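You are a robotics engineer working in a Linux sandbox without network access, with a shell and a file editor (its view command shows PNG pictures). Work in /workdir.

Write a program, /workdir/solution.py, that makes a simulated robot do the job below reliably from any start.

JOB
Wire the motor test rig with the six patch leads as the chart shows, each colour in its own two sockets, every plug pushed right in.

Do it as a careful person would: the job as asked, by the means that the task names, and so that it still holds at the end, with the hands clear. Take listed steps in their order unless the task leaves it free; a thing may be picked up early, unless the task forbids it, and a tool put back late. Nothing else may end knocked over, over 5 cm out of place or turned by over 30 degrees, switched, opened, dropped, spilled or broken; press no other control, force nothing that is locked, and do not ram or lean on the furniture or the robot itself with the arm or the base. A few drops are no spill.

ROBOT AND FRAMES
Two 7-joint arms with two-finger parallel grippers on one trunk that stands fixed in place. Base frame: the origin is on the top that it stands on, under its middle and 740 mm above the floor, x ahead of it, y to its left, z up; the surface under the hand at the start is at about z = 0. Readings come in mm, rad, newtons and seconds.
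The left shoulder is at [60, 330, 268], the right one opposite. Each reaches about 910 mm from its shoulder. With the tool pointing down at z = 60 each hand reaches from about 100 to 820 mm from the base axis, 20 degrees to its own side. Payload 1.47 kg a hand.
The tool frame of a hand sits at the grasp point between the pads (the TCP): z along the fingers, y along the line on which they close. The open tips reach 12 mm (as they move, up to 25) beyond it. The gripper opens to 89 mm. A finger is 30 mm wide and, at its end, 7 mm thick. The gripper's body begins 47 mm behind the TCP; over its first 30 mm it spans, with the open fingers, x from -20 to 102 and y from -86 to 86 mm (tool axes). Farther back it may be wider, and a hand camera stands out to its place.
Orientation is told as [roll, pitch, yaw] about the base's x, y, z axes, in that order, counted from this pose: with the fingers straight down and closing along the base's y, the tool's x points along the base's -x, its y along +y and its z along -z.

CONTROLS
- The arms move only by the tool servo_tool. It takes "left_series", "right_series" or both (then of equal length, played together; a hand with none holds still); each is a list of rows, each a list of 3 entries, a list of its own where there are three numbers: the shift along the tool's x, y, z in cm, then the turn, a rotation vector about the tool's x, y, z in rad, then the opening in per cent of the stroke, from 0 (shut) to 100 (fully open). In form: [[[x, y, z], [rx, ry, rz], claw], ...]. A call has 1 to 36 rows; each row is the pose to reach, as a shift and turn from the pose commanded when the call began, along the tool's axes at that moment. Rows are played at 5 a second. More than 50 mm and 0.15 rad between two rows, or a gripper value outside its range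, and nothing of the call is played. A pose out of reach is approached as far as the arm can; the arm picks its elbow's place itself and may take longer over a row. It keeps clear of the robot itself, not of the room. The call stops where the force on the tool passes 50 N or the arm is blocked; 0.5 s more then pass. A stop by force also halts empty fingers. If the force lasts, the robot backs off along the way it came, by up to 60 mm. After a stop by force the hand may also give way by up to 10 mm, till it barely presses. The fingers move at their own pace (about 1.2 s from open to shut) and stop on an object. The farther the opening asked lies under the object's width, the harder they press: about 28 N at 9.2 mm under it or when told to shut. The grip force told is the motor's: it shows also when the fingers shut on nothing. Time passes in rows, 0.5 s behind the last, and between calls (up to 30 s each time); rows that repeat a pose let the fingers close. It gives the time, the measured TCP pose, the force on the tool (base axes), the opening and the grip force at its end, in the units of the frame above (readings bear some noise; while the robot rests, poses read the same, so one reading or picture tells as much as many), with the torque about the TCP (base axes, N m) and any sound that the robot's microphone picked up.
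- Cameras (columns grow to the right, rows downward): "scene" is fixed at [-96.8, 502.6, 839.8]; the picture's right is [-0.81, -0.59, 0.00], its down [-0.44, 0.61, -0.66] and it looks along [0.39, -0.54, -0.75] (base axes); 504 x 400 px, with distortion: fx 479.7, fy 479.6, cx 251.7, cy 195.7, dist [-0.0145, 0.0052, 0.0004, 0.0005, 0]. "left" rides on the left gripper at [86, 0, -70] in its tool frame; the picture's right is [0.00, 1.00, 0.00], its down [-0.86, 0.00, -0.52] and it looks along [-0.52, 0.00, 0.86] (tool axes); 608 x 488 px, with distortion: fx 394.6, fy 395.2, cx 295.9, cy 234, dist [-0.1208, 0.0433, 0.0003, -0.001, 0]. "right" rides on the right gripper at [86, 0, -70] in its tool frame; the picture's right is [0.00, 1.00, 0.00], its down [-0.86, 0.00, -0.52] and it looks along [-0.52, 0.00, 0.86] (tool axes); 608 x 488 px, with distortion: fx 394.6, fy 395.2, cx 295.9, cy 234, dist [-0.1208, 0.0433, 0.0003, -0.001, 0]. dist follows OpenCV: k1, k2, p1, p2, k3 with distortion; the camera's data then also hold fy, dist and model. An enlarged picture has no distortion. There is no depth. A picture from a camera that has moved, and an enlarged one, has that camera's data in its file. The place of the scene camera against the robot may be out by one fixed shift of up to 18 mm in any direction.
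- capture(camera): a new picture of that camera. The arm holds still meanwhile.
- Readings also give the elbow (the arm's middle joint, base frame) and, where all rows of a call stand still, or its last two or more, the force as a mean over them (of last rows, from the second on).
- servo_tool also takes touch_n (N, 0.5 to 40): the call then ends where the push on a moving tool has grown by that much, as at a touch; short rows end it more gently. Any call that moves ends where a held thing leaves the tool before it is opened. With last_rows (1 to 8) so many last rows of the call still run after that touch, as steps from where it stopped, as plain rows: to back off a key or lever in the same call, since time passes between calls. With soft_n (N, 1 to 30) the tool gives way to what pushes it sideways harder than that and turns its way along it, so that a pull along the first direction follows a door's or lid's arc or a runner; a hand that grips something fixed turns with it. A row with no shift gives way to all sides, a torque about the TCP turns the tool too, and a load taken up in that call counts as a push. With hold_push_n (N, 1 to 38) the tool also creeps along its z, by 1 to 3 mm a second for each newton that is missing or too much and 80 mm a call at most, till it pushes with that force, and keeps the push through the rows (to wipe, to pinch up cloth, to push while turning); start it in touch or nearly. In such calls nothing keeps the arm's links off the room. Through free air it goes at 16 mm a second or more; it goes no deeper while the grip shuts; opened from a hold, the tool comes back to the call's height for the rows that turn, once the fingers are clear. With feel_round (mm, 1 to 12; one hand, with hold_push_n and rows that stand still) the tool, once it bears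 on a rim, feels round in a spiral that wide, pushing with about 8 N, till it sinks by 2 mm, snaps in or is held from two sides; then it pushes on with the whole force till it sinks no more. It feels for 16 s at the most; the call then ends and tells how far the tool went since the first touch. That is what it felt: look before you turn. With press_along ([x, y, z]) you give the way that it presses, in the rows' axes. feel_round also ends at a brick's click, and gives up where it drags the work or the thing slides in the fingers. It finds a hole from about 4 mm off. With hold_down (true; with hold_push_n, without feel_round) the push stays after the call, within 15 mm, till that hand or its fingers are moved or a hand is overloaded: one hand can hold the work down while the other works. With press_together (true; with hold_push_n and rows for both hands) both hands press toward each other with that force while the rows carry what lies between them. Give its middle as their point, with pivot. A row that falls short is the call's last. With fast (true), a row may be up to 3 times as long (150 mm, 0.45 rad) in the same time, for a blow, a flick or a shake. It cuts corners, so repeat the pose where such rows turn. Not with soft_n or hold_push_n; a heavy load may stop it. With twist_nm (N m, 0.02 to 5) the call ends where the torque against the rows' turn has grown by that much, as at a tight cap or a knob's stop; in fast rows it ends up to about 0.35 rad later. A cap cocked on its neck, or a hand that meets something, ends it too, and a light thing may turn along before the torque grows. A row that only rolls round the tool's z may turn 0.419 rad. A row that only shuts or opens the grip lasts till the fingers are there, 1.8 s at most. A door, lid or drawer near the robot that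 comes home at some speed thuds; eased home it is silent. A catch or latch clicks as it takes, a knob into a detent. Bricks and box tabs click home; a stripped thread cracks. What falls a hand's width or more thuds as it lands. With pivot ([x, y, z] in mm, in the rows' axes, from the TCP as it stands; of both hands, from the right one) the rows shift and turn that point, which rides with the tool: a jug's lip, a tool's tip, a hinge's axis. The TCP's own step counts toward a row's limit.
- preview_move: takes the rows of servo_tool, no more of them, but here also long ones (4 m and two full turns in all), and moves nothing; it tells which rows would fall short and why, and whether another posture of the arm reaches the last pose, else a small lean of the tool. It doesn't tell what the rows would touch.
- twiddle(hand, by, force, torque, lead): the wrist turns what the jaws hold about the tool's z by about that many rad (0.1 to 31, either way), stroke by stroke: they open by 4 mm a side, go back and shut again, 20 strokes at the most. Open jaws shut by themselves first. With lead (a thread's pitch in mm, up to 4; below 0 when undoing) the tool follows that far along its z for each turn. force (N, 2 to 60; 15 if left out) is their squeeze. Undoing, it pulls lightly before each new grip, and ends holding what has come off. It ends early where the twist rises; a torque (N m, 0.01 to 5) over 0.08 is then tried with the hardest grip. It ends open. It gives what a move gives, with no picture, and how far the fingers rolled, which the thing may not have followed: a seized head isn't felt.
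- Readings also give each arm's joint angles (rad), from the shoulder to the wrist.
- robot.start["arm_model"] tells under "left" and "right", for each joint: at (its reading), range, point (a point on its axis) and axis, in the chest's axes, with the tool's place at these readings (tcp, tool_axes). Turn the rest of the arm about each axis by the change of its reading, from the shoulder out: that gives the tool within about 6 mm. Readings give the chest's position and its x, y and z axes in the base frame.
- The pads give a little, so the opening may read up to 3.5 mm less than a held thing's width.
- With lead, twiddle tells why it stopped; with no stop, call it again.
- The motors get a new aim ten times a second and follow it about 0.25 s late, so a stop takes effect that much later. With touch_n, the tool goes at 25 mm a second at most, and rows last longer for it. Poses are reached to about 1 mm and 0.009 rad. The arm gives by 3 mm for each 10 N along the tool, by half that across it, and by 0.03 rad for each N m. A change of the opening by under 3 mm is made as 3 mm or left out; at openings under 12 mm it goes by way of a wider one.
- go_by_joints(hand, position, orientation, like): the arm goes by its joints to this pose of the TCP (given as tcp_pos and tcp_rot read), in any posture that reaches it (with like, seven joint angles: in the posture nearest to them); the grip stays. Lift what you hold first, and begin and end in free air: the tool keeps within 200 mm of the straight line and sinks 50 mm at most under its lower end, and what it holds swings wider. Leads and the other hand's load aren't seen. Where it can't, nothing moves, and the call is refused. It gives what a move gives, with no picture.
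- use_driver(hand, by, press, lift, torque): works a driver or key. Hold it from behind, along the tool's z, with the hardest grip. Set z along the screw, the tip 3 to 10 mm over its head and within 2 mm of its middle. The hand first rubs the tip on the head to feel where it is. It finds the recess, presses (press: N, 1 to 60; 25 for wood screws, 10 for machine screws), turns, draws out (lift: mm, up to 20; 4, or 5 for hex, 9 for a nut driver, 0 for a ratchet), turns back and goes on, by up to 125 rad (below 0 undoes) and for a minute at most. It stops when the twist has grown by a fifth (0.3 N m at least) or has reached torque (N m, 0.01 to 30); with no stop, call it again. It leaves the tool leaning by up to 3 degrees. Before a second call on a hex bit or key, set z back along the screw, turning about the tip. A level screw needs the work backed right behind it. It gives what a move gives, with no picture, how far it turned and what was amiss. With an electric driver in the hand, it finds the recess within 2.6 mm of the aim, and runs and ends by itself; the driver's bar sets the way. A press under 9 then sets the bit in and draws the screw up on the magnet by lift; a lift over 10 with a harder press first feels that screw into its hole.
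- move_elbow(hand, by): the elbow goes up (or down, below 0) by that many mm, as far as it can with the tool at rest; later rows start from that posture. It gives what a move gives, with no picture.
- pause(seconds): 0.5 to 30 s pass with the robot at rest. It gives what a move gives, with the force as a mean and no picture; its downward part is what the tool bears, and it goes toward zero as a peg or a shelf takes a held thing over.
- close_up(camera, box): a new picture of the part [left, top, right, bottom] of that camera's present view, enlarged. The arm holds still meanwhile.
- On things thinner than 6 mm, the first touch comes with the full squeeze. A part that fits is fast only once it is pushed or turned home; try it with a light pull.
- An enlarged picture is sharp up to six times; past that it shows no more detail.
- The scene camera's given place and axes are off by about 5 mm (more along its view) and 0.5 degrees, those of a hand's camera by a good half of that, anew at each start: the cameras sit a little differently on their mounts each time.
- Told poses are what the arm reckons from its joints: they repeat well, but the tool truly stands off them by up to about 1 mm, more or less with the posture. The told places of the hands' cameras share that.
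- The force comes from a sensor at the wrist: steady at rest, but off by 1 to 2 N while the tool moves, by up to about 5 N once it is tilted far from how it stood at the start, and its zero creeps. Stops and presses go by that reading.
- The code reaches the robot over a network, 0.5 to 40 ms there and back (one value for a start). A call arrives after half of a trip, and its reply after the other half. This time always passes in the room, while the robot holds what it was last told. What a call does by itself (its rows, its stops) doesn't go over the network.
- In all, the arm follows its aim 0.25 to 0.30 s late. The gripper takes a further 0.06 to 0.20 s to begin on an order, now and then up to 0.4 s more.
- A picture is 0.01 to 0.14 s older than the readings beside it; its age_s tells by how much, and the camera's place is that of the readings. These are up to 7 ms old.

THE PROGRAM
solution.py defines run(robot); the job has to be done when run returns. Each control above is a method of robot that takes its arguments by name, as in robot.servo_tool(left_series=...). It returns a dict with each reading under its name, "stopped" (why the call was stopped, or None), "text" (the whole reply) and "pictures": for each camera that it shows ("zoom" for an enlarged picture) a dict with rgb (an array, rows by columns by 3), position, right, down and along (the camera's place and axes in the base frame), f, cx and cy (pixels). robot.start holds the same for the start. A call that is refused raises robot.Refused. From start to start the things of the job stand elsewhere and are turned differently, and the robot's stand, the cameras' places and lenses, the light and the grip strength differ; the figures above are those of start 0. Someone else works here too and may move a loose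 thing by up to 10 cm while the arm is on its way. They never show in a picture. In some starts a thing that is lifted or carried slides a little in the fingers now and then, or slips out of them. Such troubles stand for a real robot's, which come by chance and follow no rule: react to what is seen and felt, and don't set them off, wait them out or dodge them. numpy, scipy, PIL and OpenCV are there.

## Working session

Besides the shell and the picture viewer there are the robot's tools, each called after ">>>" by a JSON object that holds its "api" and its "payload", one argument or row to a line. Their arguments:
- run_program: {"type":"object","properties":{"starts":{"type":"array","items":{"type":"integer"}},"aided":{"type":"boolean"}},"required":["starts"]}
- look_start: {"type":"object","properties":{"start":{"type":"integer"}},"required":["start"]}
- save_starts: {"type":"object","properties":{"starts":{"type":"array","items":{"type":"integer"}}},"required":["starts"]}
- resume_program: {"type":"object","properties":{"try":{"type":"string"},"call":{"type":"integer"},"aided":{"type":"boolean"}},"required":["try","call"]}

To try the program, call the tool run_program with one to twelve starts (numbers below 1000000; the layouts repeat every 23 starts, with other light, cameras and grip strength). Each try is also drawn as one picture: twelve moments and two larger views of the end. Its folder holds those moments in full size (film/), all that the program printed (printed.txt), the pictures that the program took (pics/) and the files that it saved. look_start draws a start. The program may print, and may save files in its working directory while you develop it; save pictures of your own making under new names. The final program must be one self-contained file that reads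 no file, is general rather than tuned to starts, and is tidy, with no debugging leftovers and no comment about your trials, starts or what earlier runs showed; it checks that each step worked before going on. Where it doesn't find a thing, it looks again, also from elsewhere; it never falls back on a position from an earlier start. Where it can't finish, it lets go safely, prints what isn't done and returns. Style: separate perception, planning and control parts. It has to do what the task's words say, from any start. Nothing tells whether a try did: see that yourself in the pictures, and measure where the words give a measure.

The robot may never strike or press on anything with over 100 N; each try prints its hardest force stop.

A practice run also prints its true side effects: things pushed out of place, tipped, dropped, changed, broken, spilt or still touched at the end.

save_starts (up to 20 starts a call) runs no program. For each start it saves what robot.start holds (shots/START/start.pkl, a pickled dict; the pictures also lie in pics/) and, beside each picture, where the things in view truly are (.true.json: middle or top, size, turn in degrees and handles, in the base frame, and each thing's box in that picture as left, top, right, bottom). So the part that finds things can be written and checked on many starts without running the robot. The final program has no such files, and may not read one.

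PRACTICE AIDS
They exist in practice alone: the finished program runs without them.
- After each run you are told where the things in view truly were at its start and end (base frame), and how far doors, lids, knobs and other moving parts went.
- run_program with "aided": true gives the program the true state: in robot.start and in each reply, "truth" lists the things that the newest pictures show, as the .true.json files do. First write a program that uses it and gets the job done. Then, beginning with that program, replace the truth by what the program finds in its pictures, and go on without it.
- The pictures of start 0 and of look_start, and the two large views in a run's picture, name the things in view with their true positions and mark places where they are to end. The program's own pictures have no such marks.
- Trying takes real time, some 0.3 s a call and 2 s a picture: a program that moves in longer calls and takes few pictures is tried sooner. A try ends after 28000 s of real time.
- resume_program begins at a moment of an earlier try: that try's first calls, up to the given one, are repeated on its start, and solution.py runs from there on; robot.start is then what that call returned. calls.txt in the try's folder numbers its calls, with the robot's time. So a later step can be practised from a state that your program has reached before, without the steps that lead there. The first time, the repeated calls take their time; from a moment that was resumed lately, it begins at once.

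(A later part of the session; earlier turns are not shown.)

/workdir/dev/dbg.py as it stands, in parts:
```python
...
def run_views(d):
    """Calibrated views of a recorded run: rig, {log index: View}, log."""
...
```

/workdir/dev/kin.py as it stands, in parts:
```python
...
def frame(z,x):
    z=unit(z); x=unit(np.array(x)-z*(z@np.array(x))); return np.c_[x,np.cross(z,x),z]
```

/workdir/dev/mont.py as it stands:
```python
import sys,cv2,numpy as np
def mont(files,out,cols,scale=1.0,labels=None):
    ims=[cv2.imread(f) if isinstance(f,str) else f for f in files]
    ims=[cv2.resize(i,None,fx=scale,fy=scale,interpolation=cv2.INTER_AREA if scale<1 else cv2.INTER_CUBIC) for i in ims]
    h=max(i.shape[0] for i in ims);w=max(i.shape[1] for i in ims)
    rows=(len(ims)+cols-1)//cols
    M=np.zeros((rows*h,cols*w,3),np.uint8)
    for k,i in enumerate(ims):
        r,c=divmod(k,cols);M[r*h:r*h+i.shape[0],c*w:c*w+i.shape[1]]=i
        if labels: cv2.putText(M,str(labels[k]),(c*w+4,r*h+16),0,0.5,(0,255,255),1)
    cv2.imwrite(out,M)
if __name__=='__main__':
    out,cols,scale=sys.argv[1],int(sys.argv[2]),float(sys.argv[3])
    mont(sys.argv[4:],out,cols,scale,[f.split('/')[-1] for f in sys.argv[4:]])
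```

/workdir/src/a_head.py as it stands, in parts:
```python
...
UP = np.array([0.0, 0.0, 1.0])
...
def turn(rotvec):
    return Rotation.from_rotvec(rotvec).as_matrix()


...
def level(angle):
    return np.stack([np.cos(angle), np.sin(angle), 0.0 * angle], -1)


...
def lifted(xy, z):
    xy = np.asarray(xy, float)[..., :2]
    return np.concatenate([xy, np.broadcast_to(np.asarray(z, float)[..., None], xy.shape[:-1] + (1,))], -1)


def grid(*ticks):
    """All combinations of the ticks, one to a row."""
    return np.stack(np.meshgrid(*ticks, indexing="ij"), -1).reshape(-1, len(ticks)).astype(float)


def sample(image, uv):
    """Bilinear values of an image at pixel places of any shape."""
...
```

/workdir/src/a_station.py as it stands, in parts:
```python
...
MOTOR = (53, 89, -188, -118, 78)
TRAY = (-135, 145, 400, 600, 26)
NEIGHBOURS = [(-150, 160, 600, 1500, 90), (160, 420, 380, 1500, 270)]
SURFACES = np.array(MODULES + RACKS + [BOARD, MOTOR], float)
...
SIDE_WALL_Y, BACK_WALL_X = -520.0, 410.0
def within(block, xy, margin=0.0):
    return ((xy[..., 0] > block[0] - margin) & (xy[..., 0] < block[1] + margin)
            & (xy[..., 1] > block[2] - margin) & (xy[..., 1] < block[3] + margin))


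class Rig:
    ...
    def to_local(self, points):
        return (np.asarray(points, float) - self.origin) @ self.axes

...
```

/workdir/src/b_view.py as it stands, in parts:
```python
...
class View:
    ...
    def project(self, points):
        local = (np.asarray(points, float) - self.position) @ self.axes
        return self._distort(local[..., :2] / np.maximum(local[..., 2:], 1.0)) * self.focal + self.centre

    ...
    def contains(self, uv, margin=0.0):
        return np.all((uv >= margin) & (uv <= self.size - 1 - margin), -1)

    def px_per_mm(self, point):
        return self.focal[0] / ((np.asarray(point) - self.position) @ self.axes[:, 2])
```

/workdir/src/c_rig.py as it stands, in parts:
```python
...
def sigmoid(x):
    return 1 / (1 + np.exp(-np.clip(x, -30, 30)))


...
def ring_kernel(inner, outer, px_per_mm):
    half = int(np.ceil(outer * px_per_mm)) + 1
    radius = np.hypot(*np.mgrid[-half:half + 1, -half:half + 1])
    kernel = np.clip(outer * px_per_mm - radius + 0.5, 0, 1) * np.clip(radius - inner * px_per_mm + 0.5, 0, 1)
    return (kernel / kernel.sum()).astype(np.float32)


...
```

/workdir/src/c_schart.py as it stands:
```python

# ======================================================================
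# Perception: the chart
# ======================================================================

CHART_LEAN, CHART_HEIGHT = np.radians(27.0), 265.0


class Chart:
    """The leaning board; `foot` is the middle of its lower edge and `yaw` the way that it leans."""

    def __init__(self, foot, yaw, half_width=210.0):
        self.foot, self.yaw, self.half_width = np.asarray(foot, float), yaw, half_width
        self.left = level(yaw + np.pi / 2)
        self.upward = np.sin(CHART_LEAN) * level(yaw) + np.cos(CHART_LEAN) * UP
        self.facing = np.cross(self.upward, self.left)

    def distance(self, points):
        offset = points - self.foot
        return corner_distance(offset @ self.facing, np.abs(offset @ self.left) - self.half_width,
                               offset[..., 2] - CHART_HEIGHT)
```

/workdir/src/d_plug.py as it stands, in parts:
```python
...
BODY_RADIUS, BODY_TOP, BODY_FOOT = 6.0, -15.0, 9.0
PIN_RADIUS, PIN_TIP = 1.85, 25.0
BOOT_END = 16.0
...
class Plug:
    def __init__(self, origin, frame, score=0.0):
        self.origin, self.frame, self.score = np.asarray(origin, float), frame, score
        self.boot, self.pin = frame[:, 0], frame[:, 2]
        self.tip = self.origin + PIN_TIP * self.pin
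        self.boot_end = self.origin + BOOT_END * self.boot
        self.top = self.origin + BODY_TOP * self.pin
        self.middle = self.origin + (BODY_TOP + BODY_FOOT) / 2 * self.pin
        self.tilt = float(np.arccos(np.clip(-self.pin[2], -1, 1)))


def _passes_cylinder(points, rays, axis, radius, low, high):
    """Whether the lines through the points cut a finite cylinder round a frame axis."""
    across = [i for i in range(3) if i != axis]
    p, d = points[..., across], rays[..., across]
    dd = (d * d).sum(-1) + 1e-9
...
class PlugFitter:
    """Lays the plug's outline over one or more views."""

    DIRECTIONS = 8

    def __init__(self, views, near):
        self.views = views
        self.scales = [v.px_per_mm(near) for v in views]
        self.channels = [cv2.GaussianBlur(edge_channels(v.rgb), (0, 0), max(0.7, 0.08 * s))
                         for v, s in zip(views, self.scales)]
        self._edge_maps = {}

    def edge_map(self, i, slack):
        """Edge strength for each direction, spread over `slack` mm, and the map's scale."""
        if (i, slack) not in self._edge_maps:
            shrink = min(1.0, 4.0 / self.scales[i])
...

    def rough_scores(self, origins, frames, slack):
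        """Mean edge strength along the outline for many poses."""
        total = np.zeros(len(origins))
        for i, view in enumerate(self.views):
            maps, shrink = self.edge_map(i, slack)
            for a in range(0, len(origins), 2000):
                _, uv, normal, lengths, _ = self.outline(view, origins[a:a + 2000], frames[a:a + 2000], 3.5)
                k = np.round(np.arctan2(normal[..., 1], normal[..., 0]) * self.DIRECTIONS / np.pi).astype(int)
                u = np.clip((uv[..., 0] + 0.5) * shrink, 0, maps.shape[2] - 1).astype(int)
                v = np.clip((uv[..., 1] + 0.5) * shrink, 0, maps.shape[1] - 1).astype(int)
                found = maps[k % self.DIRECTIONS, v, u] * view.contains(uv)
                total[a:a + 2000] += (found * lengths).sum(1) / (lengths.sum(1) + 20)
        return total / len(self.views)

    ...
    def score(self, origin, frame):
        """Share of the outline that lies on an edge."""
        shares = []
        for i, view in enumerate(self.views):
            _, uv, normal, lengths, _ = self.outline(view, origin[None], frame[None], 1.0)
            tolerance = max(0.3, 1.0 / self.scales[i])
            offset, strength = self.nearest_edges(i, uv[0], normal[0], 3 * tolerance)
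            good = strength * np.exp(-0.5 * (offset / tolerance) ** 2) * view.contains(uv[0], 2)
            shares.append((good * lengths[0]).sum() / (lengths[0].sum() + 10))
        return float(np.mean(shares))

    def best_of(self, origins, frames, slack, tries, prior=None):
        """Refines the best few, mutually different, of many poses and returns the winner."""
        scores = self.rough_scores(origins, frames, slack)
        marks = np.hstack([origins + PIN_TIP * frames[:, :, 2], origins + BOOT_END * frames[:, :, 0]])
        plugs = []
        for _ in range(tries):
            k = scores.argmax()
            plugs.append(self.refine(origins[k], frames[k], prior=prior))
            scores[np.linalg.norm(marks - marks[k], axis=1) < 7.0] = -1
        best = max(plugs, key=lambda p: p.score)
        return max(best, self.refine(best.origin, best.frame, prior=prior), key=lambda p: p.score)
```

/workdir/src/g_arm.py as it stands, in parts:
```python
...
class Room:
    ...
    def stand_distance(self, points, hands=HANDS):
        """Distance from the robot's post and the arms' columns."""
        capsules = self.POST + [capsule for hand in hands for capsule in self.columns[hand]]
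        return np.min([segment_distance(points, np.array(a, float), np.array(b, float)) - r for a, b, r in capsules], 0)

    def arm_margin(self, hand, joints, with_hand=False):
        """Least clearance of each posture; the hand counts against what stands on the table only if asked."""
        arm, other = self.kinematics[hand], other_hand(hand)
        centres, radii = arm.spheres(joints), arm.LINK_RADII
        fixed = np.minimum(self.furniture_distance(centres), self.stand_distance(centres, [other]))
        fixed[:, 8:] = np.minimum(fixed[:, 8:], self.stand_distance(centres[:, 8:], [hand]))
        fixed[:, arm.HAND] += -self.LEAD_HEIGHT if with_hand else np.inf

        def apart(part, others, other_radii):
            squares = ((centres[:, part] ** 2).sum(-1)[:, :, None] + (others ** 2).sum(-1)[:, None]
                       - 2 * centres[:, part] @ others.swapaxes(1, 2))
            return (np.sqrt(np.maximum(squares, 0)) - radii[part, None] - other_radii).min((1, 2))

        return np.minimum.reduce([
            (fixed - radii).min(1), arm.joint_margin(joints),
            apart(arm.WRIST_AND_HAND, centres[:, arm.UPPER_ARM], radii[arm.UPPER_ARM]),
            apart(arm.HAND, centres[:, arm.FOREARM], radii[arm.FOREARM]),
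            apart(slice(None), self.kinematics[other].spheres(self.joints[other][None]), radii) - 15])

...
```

View /workdir/view/a.png

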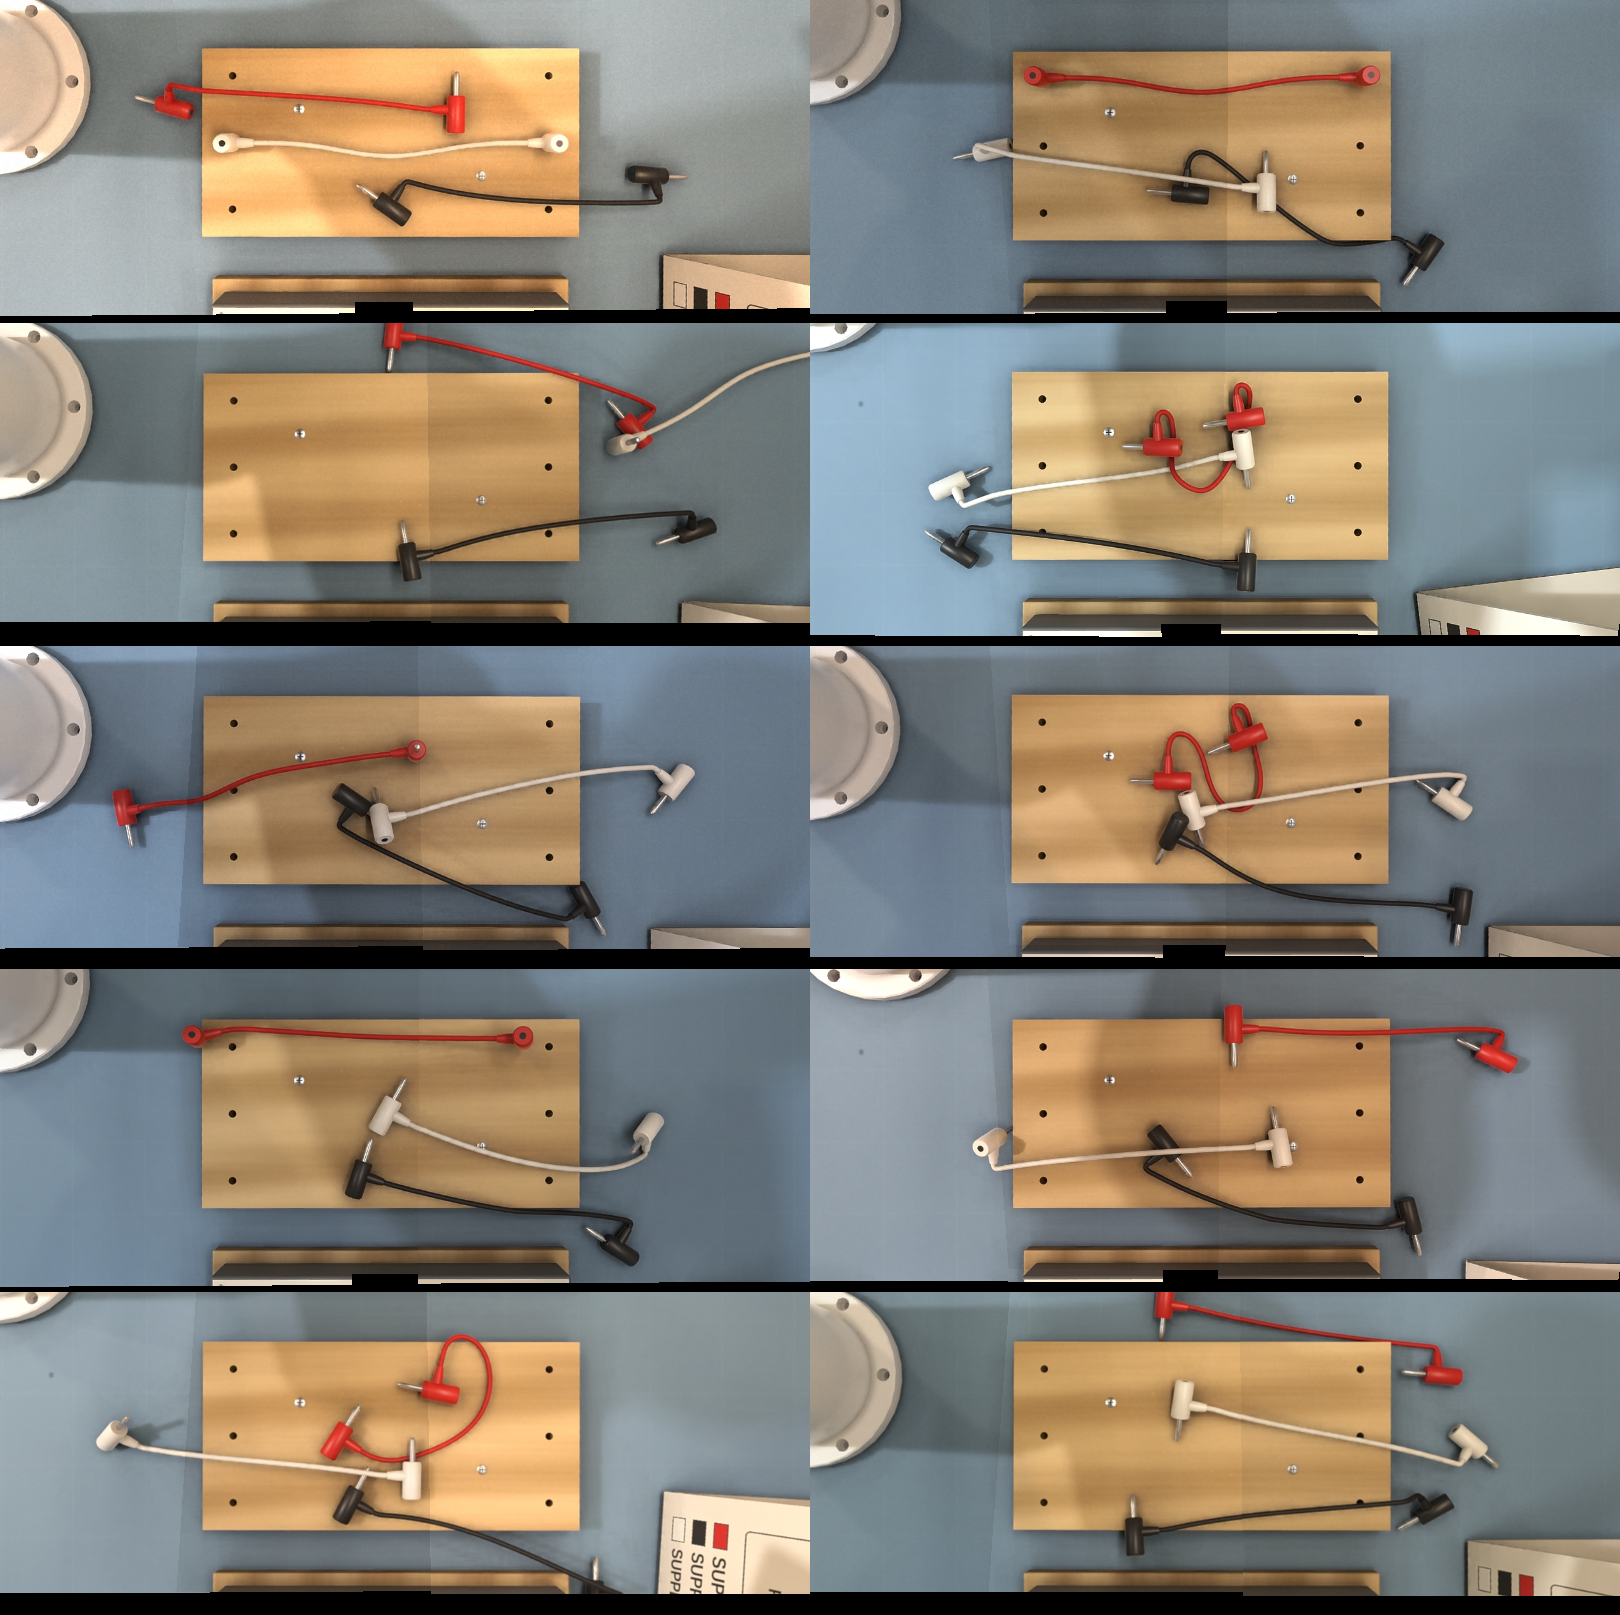

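```bash
cd /workdir
cat > src/e_leads.py <<'E'


# ======================================================================
# Perception: finding the leads
# ======================================================================

COLOURS = ("red", "black", "white", "yellow", "blue", "green")
LAMP_COLOUR = np.array([1.07, 1.0, 0.9], np.float32)


def disc(radius):
    return cv2.getStructuringElement(cv2.MORPH_ELLIPSE, (2 * max(1, int(round(radius))) + 1,) * 2)


def log_colours(rgb):
    return np.log(np.asarray(rgb, np.float32) / LAMP_COLOUR + 8.0)


def hue_likeness(log):
    """How much each pixel looks like each of the four coloured leads."""
    redness, blueness = log[..., 0] - log[..., 1], log[..., 2] - log[..., 1]
    return {"red": sigmoid((redness - 0.62) / 0.07),
            "yellow": (sigmoid((-blueness - 0.74) / 0.06) * sigmoid((0.3 - np.abs(redness - 0.18)) / 0.04)
                       * sigmoid((log[..., 0] - 4.2) / 0.1)),
            "blue": sigmoid((blueness - 0.46) / 0.035),
            "green": sigmoid((-redness - blueness - 0.5) / 0.08) * sigmoid((-redness - 0.2) / 0.05)}


def lead_maps(view, px_per_mm):
    """For each colour, where a lead of it stands out from its ground, and where one could be at all."""
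    log = log_colours(cv2.GaussianBlur(view.rgb, (0, 0), 0.8))
    salient = hue_likeness(log)
    plain = 1 - np.max(list(salient.values()), 0)
    shrink = min(1.0, 1.5 / px_per_mm)

    def ground(image, operation):
        small = cv2.resize(image, None, fx=shrink, fy=shrink, interpolation=cv2.INTER_AREA)
        return cv2.resize(cv2.morphologyEx(small, operation, disc(11 * px_per_mm * shrink)), image.shape[::-1])

    least, most = log.min(-1), log.max(-1)
    bright = np.percentile(most, 90)
    possible = {**salient, "black": plain * sigmoid((bright - 0.65 - most) / 0.1),
                "white": plain * sigmoid((least - bright + 0.95) / 0.1) * sigmoid((0.42 - (most - least)) / 0.04)}
    salient["black"] = possible["black"] * sigmoid((ground(most, cv2.MORPH_CLOSE) - most - 0.45) / 0.08)
    salient["white"] = possible["white"] * sigmoid((least - ground(least, cv2.MORPH_OPEN) - 0.17) / 0.04)
    return salient, possible


def cast(view, uv, rig, lift=0.0):
    """Where pixels' rays meet the table or what stands on it, all raised by `lift`; and whether that is an upright face."""
    rays = view.rays(uv)
    eye, local = rig.to_local(view.position), rays @ rig.axes
    local = np.where(np.abs(local) < 1e-6, 1e-6, local)
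    depth = np.where(local[..., 2] < 0, (lift - eye[2]) / local[..., 2], 1e4)
    upright = np.zeros(depth.shape, bool)
    for x0, x1, y0, y1, top in SURFACES:
        a, b = (np.array([x0, y0, -1.0]) - eye) / local, (np.array([x1, y1, top + lift]) - eye) / local
        entries = np.minimum(a, b)
        entry = entries.max(-1)
        hit = (entry < np.maximum(a, b).min(-1)) & (entry > 0) & (entry < depth)
        depth, upright = np.where(hit, entry, depth), np.where(hit, entries[..., 2] < entry, upright)
    return view.position + depth[..., None] * rays, upright


def blobs(view, salient, px_per_mm, most):
    """Pixel places of the strongest spots of about a plug's size."""
    shrink = 1.0 / px_per_mm
    small = cv2.resize(salient, None, fx=shrink, fy=shrink, interpolation=cv2.INTER_AREA)
    inside, around = (cv2.filter2D(small, -1, ring_kernel(*radii, 1.0)) for radii in ((-1, 5.5), (19, 25)))
    thick = cv2.GaussianBlur(np.clip(inside - 0.55, 0, None), (0, 0), 3.5) * np.clip(1 - 2.0 * around, 0, 1)
    rows, columns = np.nonzero((thick == cv2.dilate(thick, disc(7))) & (thick > 0.035))
    order = np.argsort(-thick[rows, columns])[:most]
    return (np.c_[columns, rows][order] + 0.5) / shrink - 0.5


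def plug_frames():
    """Frames spread over all the ways that a plug can lie."""
    frames = []
    for tilt in np.radians([0, 22, 45, 62, 77, 90, 108, 130, 155, 180]):
        for azimuth in np.linspace(0, 2 * np.pi, max(1, int(round(22 * np.sin(tilt)))), endpoint=False):
            pin, side = np.sin(tilt) * level(azimuth) - np.cos(tilt) * UP, level(azimuth + np.pi / 2)
            boots = turn(np.arange(14)[:, None] * np.pi / 7 * pin) @ side
            frames += [np.c_[boot, np.cross(pin, boot), pin] for boot in boots]
    return np.array(frames)


PLUG_FRAMES = plug_frames()


def fit_plug(views, possible, middles, tries):
    """The best fitting plug whose body's middle is near one of the places given."""
    fitter = PlugFitter(views, possible, middles[0])
    frames = np.tile(PLUG_FRAMES, (len(middles), 1, 1))
    origins = np.repeat(middles, len(PLUG_FRAMES), 0) - BODY_MIDDLE * frames[:, :, 2]
    return fitter.best_of(origins, frames, 1.8, tries)


def find_plugs(view, room, colours):
    """The plugs that one view shows, roughly placed."""
    rig = room.rig
    scale = view.px_per_mm(cast(view, view.size / 2, rig)[0])
    salient, possible = lead_maps(view, scale)
    coarse = grid(np.arange(0, view.size[1], 4), np.arange(0, view.size[0], 4))[:, ::-1] + 1.5
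    upright = cast(view, coarse, rig)[1].reshape(-(-view.size[1] // 4), -1).astype(np.float32)
    salient["black"] = salient["black"] * (1 - cv2.resize(upright, tuple(view.size)))
    plugs = []
    for colour in colours:
        for uv in blobs(view, salient[colour], scale, 8):
            middle = cast(view, uv, rig, BODY_RADIUS)[0]
            if view.contains(uv, 8 * scale) and room.is_open_ground(view.position, middle):
                near = middle + lifted(grid([0, -3, 3], [0, -3, 3]), 0)
                plug = fit_plug([view], [possible[colour]], near, 6)
                plug = plug.moved(view.position + (plug.origin - view.position)
                                  * (middle - view.position)[2] / (plug.middle - view.position)[2] - plug.origin)
                plugs.append((colour, plug))
    return plugs


def triangulate(views, salient, near):
    """The middle of the spot of a lead's colour near a place, as two or more views show it."""
    offsets = grid(np.arange(-14, 15, 2), np.arange(-14, 15, 2), np.arange(-24, 37, 2))
    points = near + offsets[near[2] + offsets[:, 2] > 3]
    merit = np.exp(-0.5 * (((points - near) / [25, 25, 45]) ** 2).sum(1))
    for view, image in zip(views, salient):
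        scale = view.px_per_mm(near)
        shrink = min(1.0, 2.0 / scale)
        small = cv2.resize(image, None, fx=shrink, fy=shrink, interpolation=cv2.INTER_AREA)
        merit *= sample(cv2.GaussianBlur(small, (0, 0), 5.5 * scale * shrink), view.project(points) * shrink) + 0.05
    return points[merit.argmax()]
E
python3 - <<'E'
s=open('/workdir/src/d_plug.py').read()
s=s.replace("PIN_RADIUS, PIN_TIP =","BODY_MIDDLE = (BODY_TOP + BODY_FOOT) / 2\nPIN_RADIUS, PIN_TIP =",1)
s=s.replace("self.origin + (BODY_TOP + BODY_FOOT) / 2 * self.pin","self.origin + BODY_MIDDLE * self.pin")
s=s.replace('''-1, 1)))


def _passes''','''-1, 1)))

    def moved(self, shift):
        return Plug(self.origin + shift, self.frame, self.score)


def _passes''')
s=s.replace('''    """Lays the plug's outline over one or more views."""

    DIRECTIONS = 8

    def __init__(self, views, near):
        self.views = views
''','''    """Lays the plug's outline over one or more views; `possible` tells for each where the plug's colour may be."""

    DIRECTIONS = 8
    INSIDE = np.vstack([grid([-2.5, 2.5], [-2.5, 2.5], [-11, -3, 5]), grid([9, 12, 15], [0], [0])])

    def __init__(self, views, possible, near):
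        self.views, self.possible = views, possible
''')
s=s.replace('''    def rough_scores(''','''    def colour_share(self, origins, frames):
        """How much of the body and boot has the plug's colour, for many poses."""
        points = self.INSIDE @ frames.transpose(0, 2, 1) + origins[:, None]
        return np.mean([sample(image, view.project(points)).mean(1) for view, image in zip(self.views, self.possible)], 0)

    def rough_scores(''')
s=s.replace('''        scores = self.rough_scores(origins, frames, slack)
''','''        shares = self.colour_share(origins, frames)
        kept = np.argsort(-shares)[:3000]
        origins, frames = origins[kept], frames[kept]
        scores = self.rough_scores(origins, frames, slack) * (0.4 + 0.6 * shares[kept])
''')
s=s.replace('''        """Share of the outline that lies on an edge."""''','''        """Share of the outline that lies on an edge, less where the colour is amiss."""''')
s=s.replace("        return float(np.mean(shares))","        return float(np.mean(shares) * (0.4 + 0.6 * self.colour_share(origin[None], frame[None])[0]))")
open('/workdir/src/d_plug.py','w').write(s)
s=open('/workdir/src/g_arm.py').read()
s=s.replace('''    def arm_margin(self''','''    def is_open_ground(self, eye, point):
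        """Whether a point is one where a lead can lie, with neither the chart nor the robot's stand before it."""
        local = self.rig.to_local(point)
        sight = np.linspace(point, eye, 80)
        return bool(not within(TRAY, local) and not within(NEIGHBOURS[0], local) and not within(MOTOR, local, -6)
                    and SIDE_WALL_Y < local[1] and local[0] < BACK_WALL_X and self.stand_distance(sight).min() > 0
                    and not self.chart.hides(eye, point))

    def arm_margin(self''')
open('/workdir/src/g_arm.py','w').write(s)
s=open('/workdir/src/c_schart.py').read()
s+='''
    def hides(self, eye, point):
        before, behind = (np.array([eye, point]) - self.foot) @ self.facing
        if before * behind > 0:
            return False
        offset = eye + (point - eye) * before / (before - behind) - self.foot
        return abs(offset @ self.left) < self.half_width and offset[2] < CHART_HEIGHT
'''
open('/workdir/src/c_schart.py','w').write(s)
E
cat > dev/t.py <<'E'
exec(open('/workdir/dev/dbg.py').read())
ims=[]
for n in (0,3,5,6,9,10):
    d=f'runs/023_start{n}'; rig,view,log=run_views(d); marks=pickle.load(open(d+'/cal.pkl','rb'))[2]
    m=[m for m in marks if m[1]=='chart'][0]; v=view(m[0]); t=[t for t in log[m[0]][2]['truth'] if 'chart' in t['name']]
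    if not t: continue
    t=t[0]; print(n,t['centre'],t['size'],t['yaw'],rig.place)
    yaw=np.radians(t['yaw']+90); ch=Chart(lifted(np.array(t['centre'])-96.5*level(yaw),0),yaw)
    a,b=np.meshgrid(np.arange(240,-240,-.8),np.arange(320,-20,-.8)); im=sample(v.rgb,v.project(ch.foot+a[...,None]*ch.left+b[...,None]*ch.upward))[...,::-1].copy()
    for k in range(-200,201,50): cv2.line(im,(int((240-k)/.8),0),(int((240-k)/.8),10),(0,0,255),1)
    for k in range(0,301,50): cv2.line(im,(0,int((320-k)/.8)),(10,int((320-k)/.8)),(0,0,255),1)
    ims.append(im)
mont(ims,'view/a.png',3,1.0)
E
python3 dev/t.py | cut -c1-170
```

```text
Traceback (most recent call last):
  File "/workdir/dev/t.py", line 13, in <module>
    mont(ims,'view/a.png',3,1.0)
    ~~~~^^^^^^^^^^^^^^^^^^^^^^^^
  File "/workdir/dev/mont.py", line 5, in mont
    h=max(i.shape[0] for i in ims);w=max(i.shape[1] for i in ims)
ValueError: max() iterable argument is empty
```

View /workdir/view/a.png

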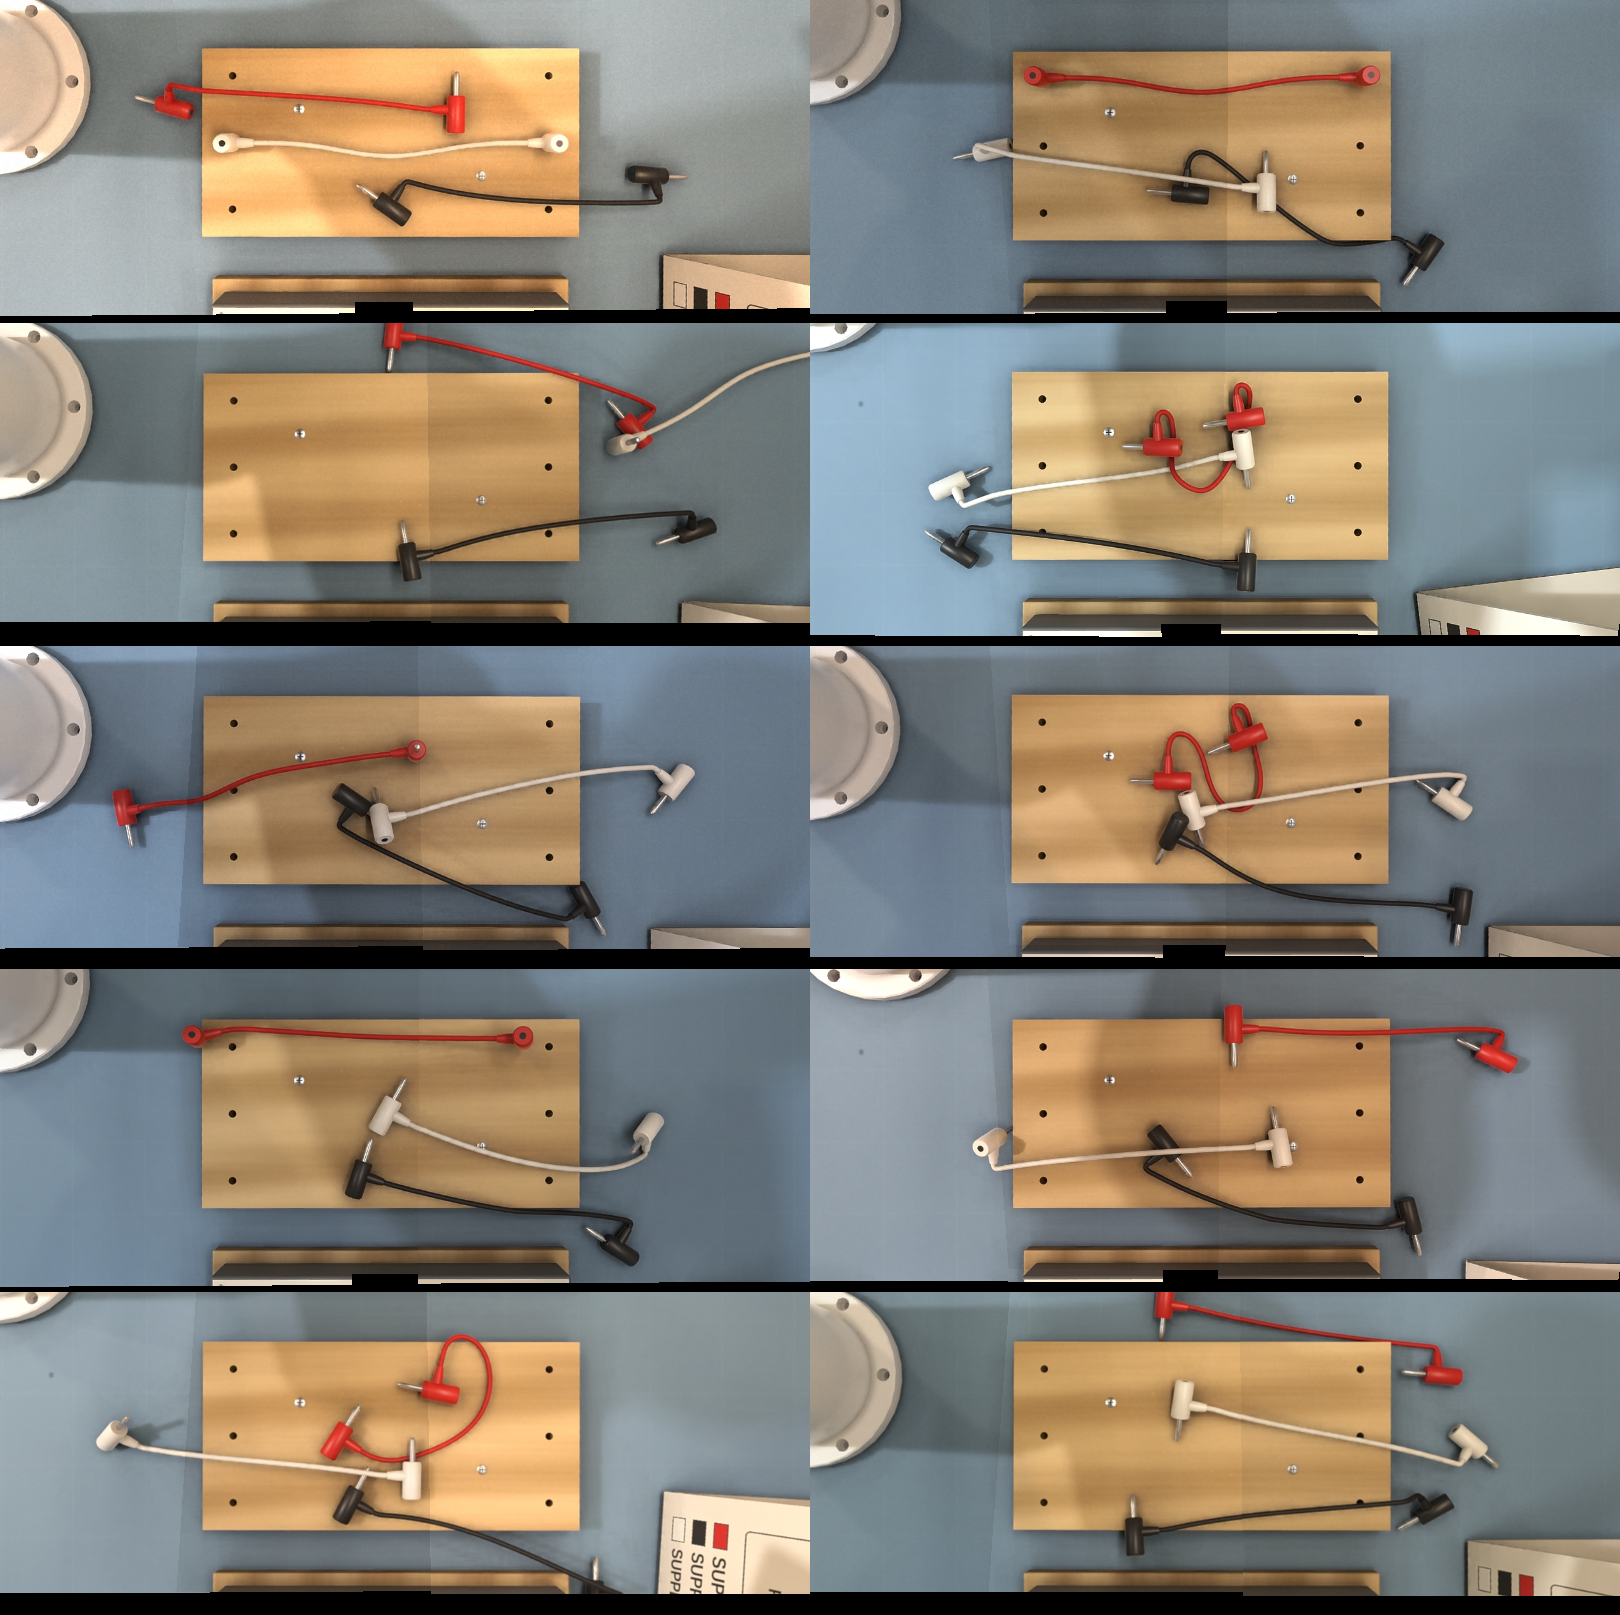

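```bash
cd /workdir && rm view/a.png; cat > dev/t.py <<'E'
exec(open('/workdir/dev/dbg.py').read())
ims=[]
for n in range(12):
    d=f'runs/023_start{n}'; rig,view,log=run_views(d); marks=pickle.load(open(d+'/cal.pkl','rb'))[2]
    m=[m for m in marks if m[1]=='chart'][0]; v=view(m[0]); t=[t for e in log for t in e[2].get('truth',[]) if 'chart' in t['name']]
    if not t: continue
    t=t[0]; print(n,t['centre'],t['size'],t['yaw'],rig.place)
    yaw=np.radians(t['yaw']+90); ch=Chart(lifted(np.array(t['centre'])-96.5*level(yaw),0),yaw)
    a,b=np.meshgrid(np.arange(240,-240,-.8),np.arange(320,-20,-.8)); im=sample(v.rgb,v.project(ch.foot+a[...,None]*ch.left+b[...,None]*ch.upward))[...,::-1].copy()
    for k in range(-200,201,50): cv2.line(im,(int((240-k)/.8),0),(int((240-k)/.8),10),(0,0,255),1)
    for k in range(0,301,50): cv2.line(im,(0,int((320-k)/.8)),(10,int((320-k)/.8)),(0,0,255),1)
    ims.append(im)
mont(ims[:4],'view/a.png',2,1.0)
E
python3 dev/t.py | cut -c1-170
```

```text
7 [605.0, -15.0, 133.0] [420.0, 193.0, 265.0] -90.0 [329.69 -15.42  -0.  ]
10 [551.0, -126.0, 133.0] [420.0, 193.0, 265.0] -91.0 [ 279.85 -114.83    0.  ]
```

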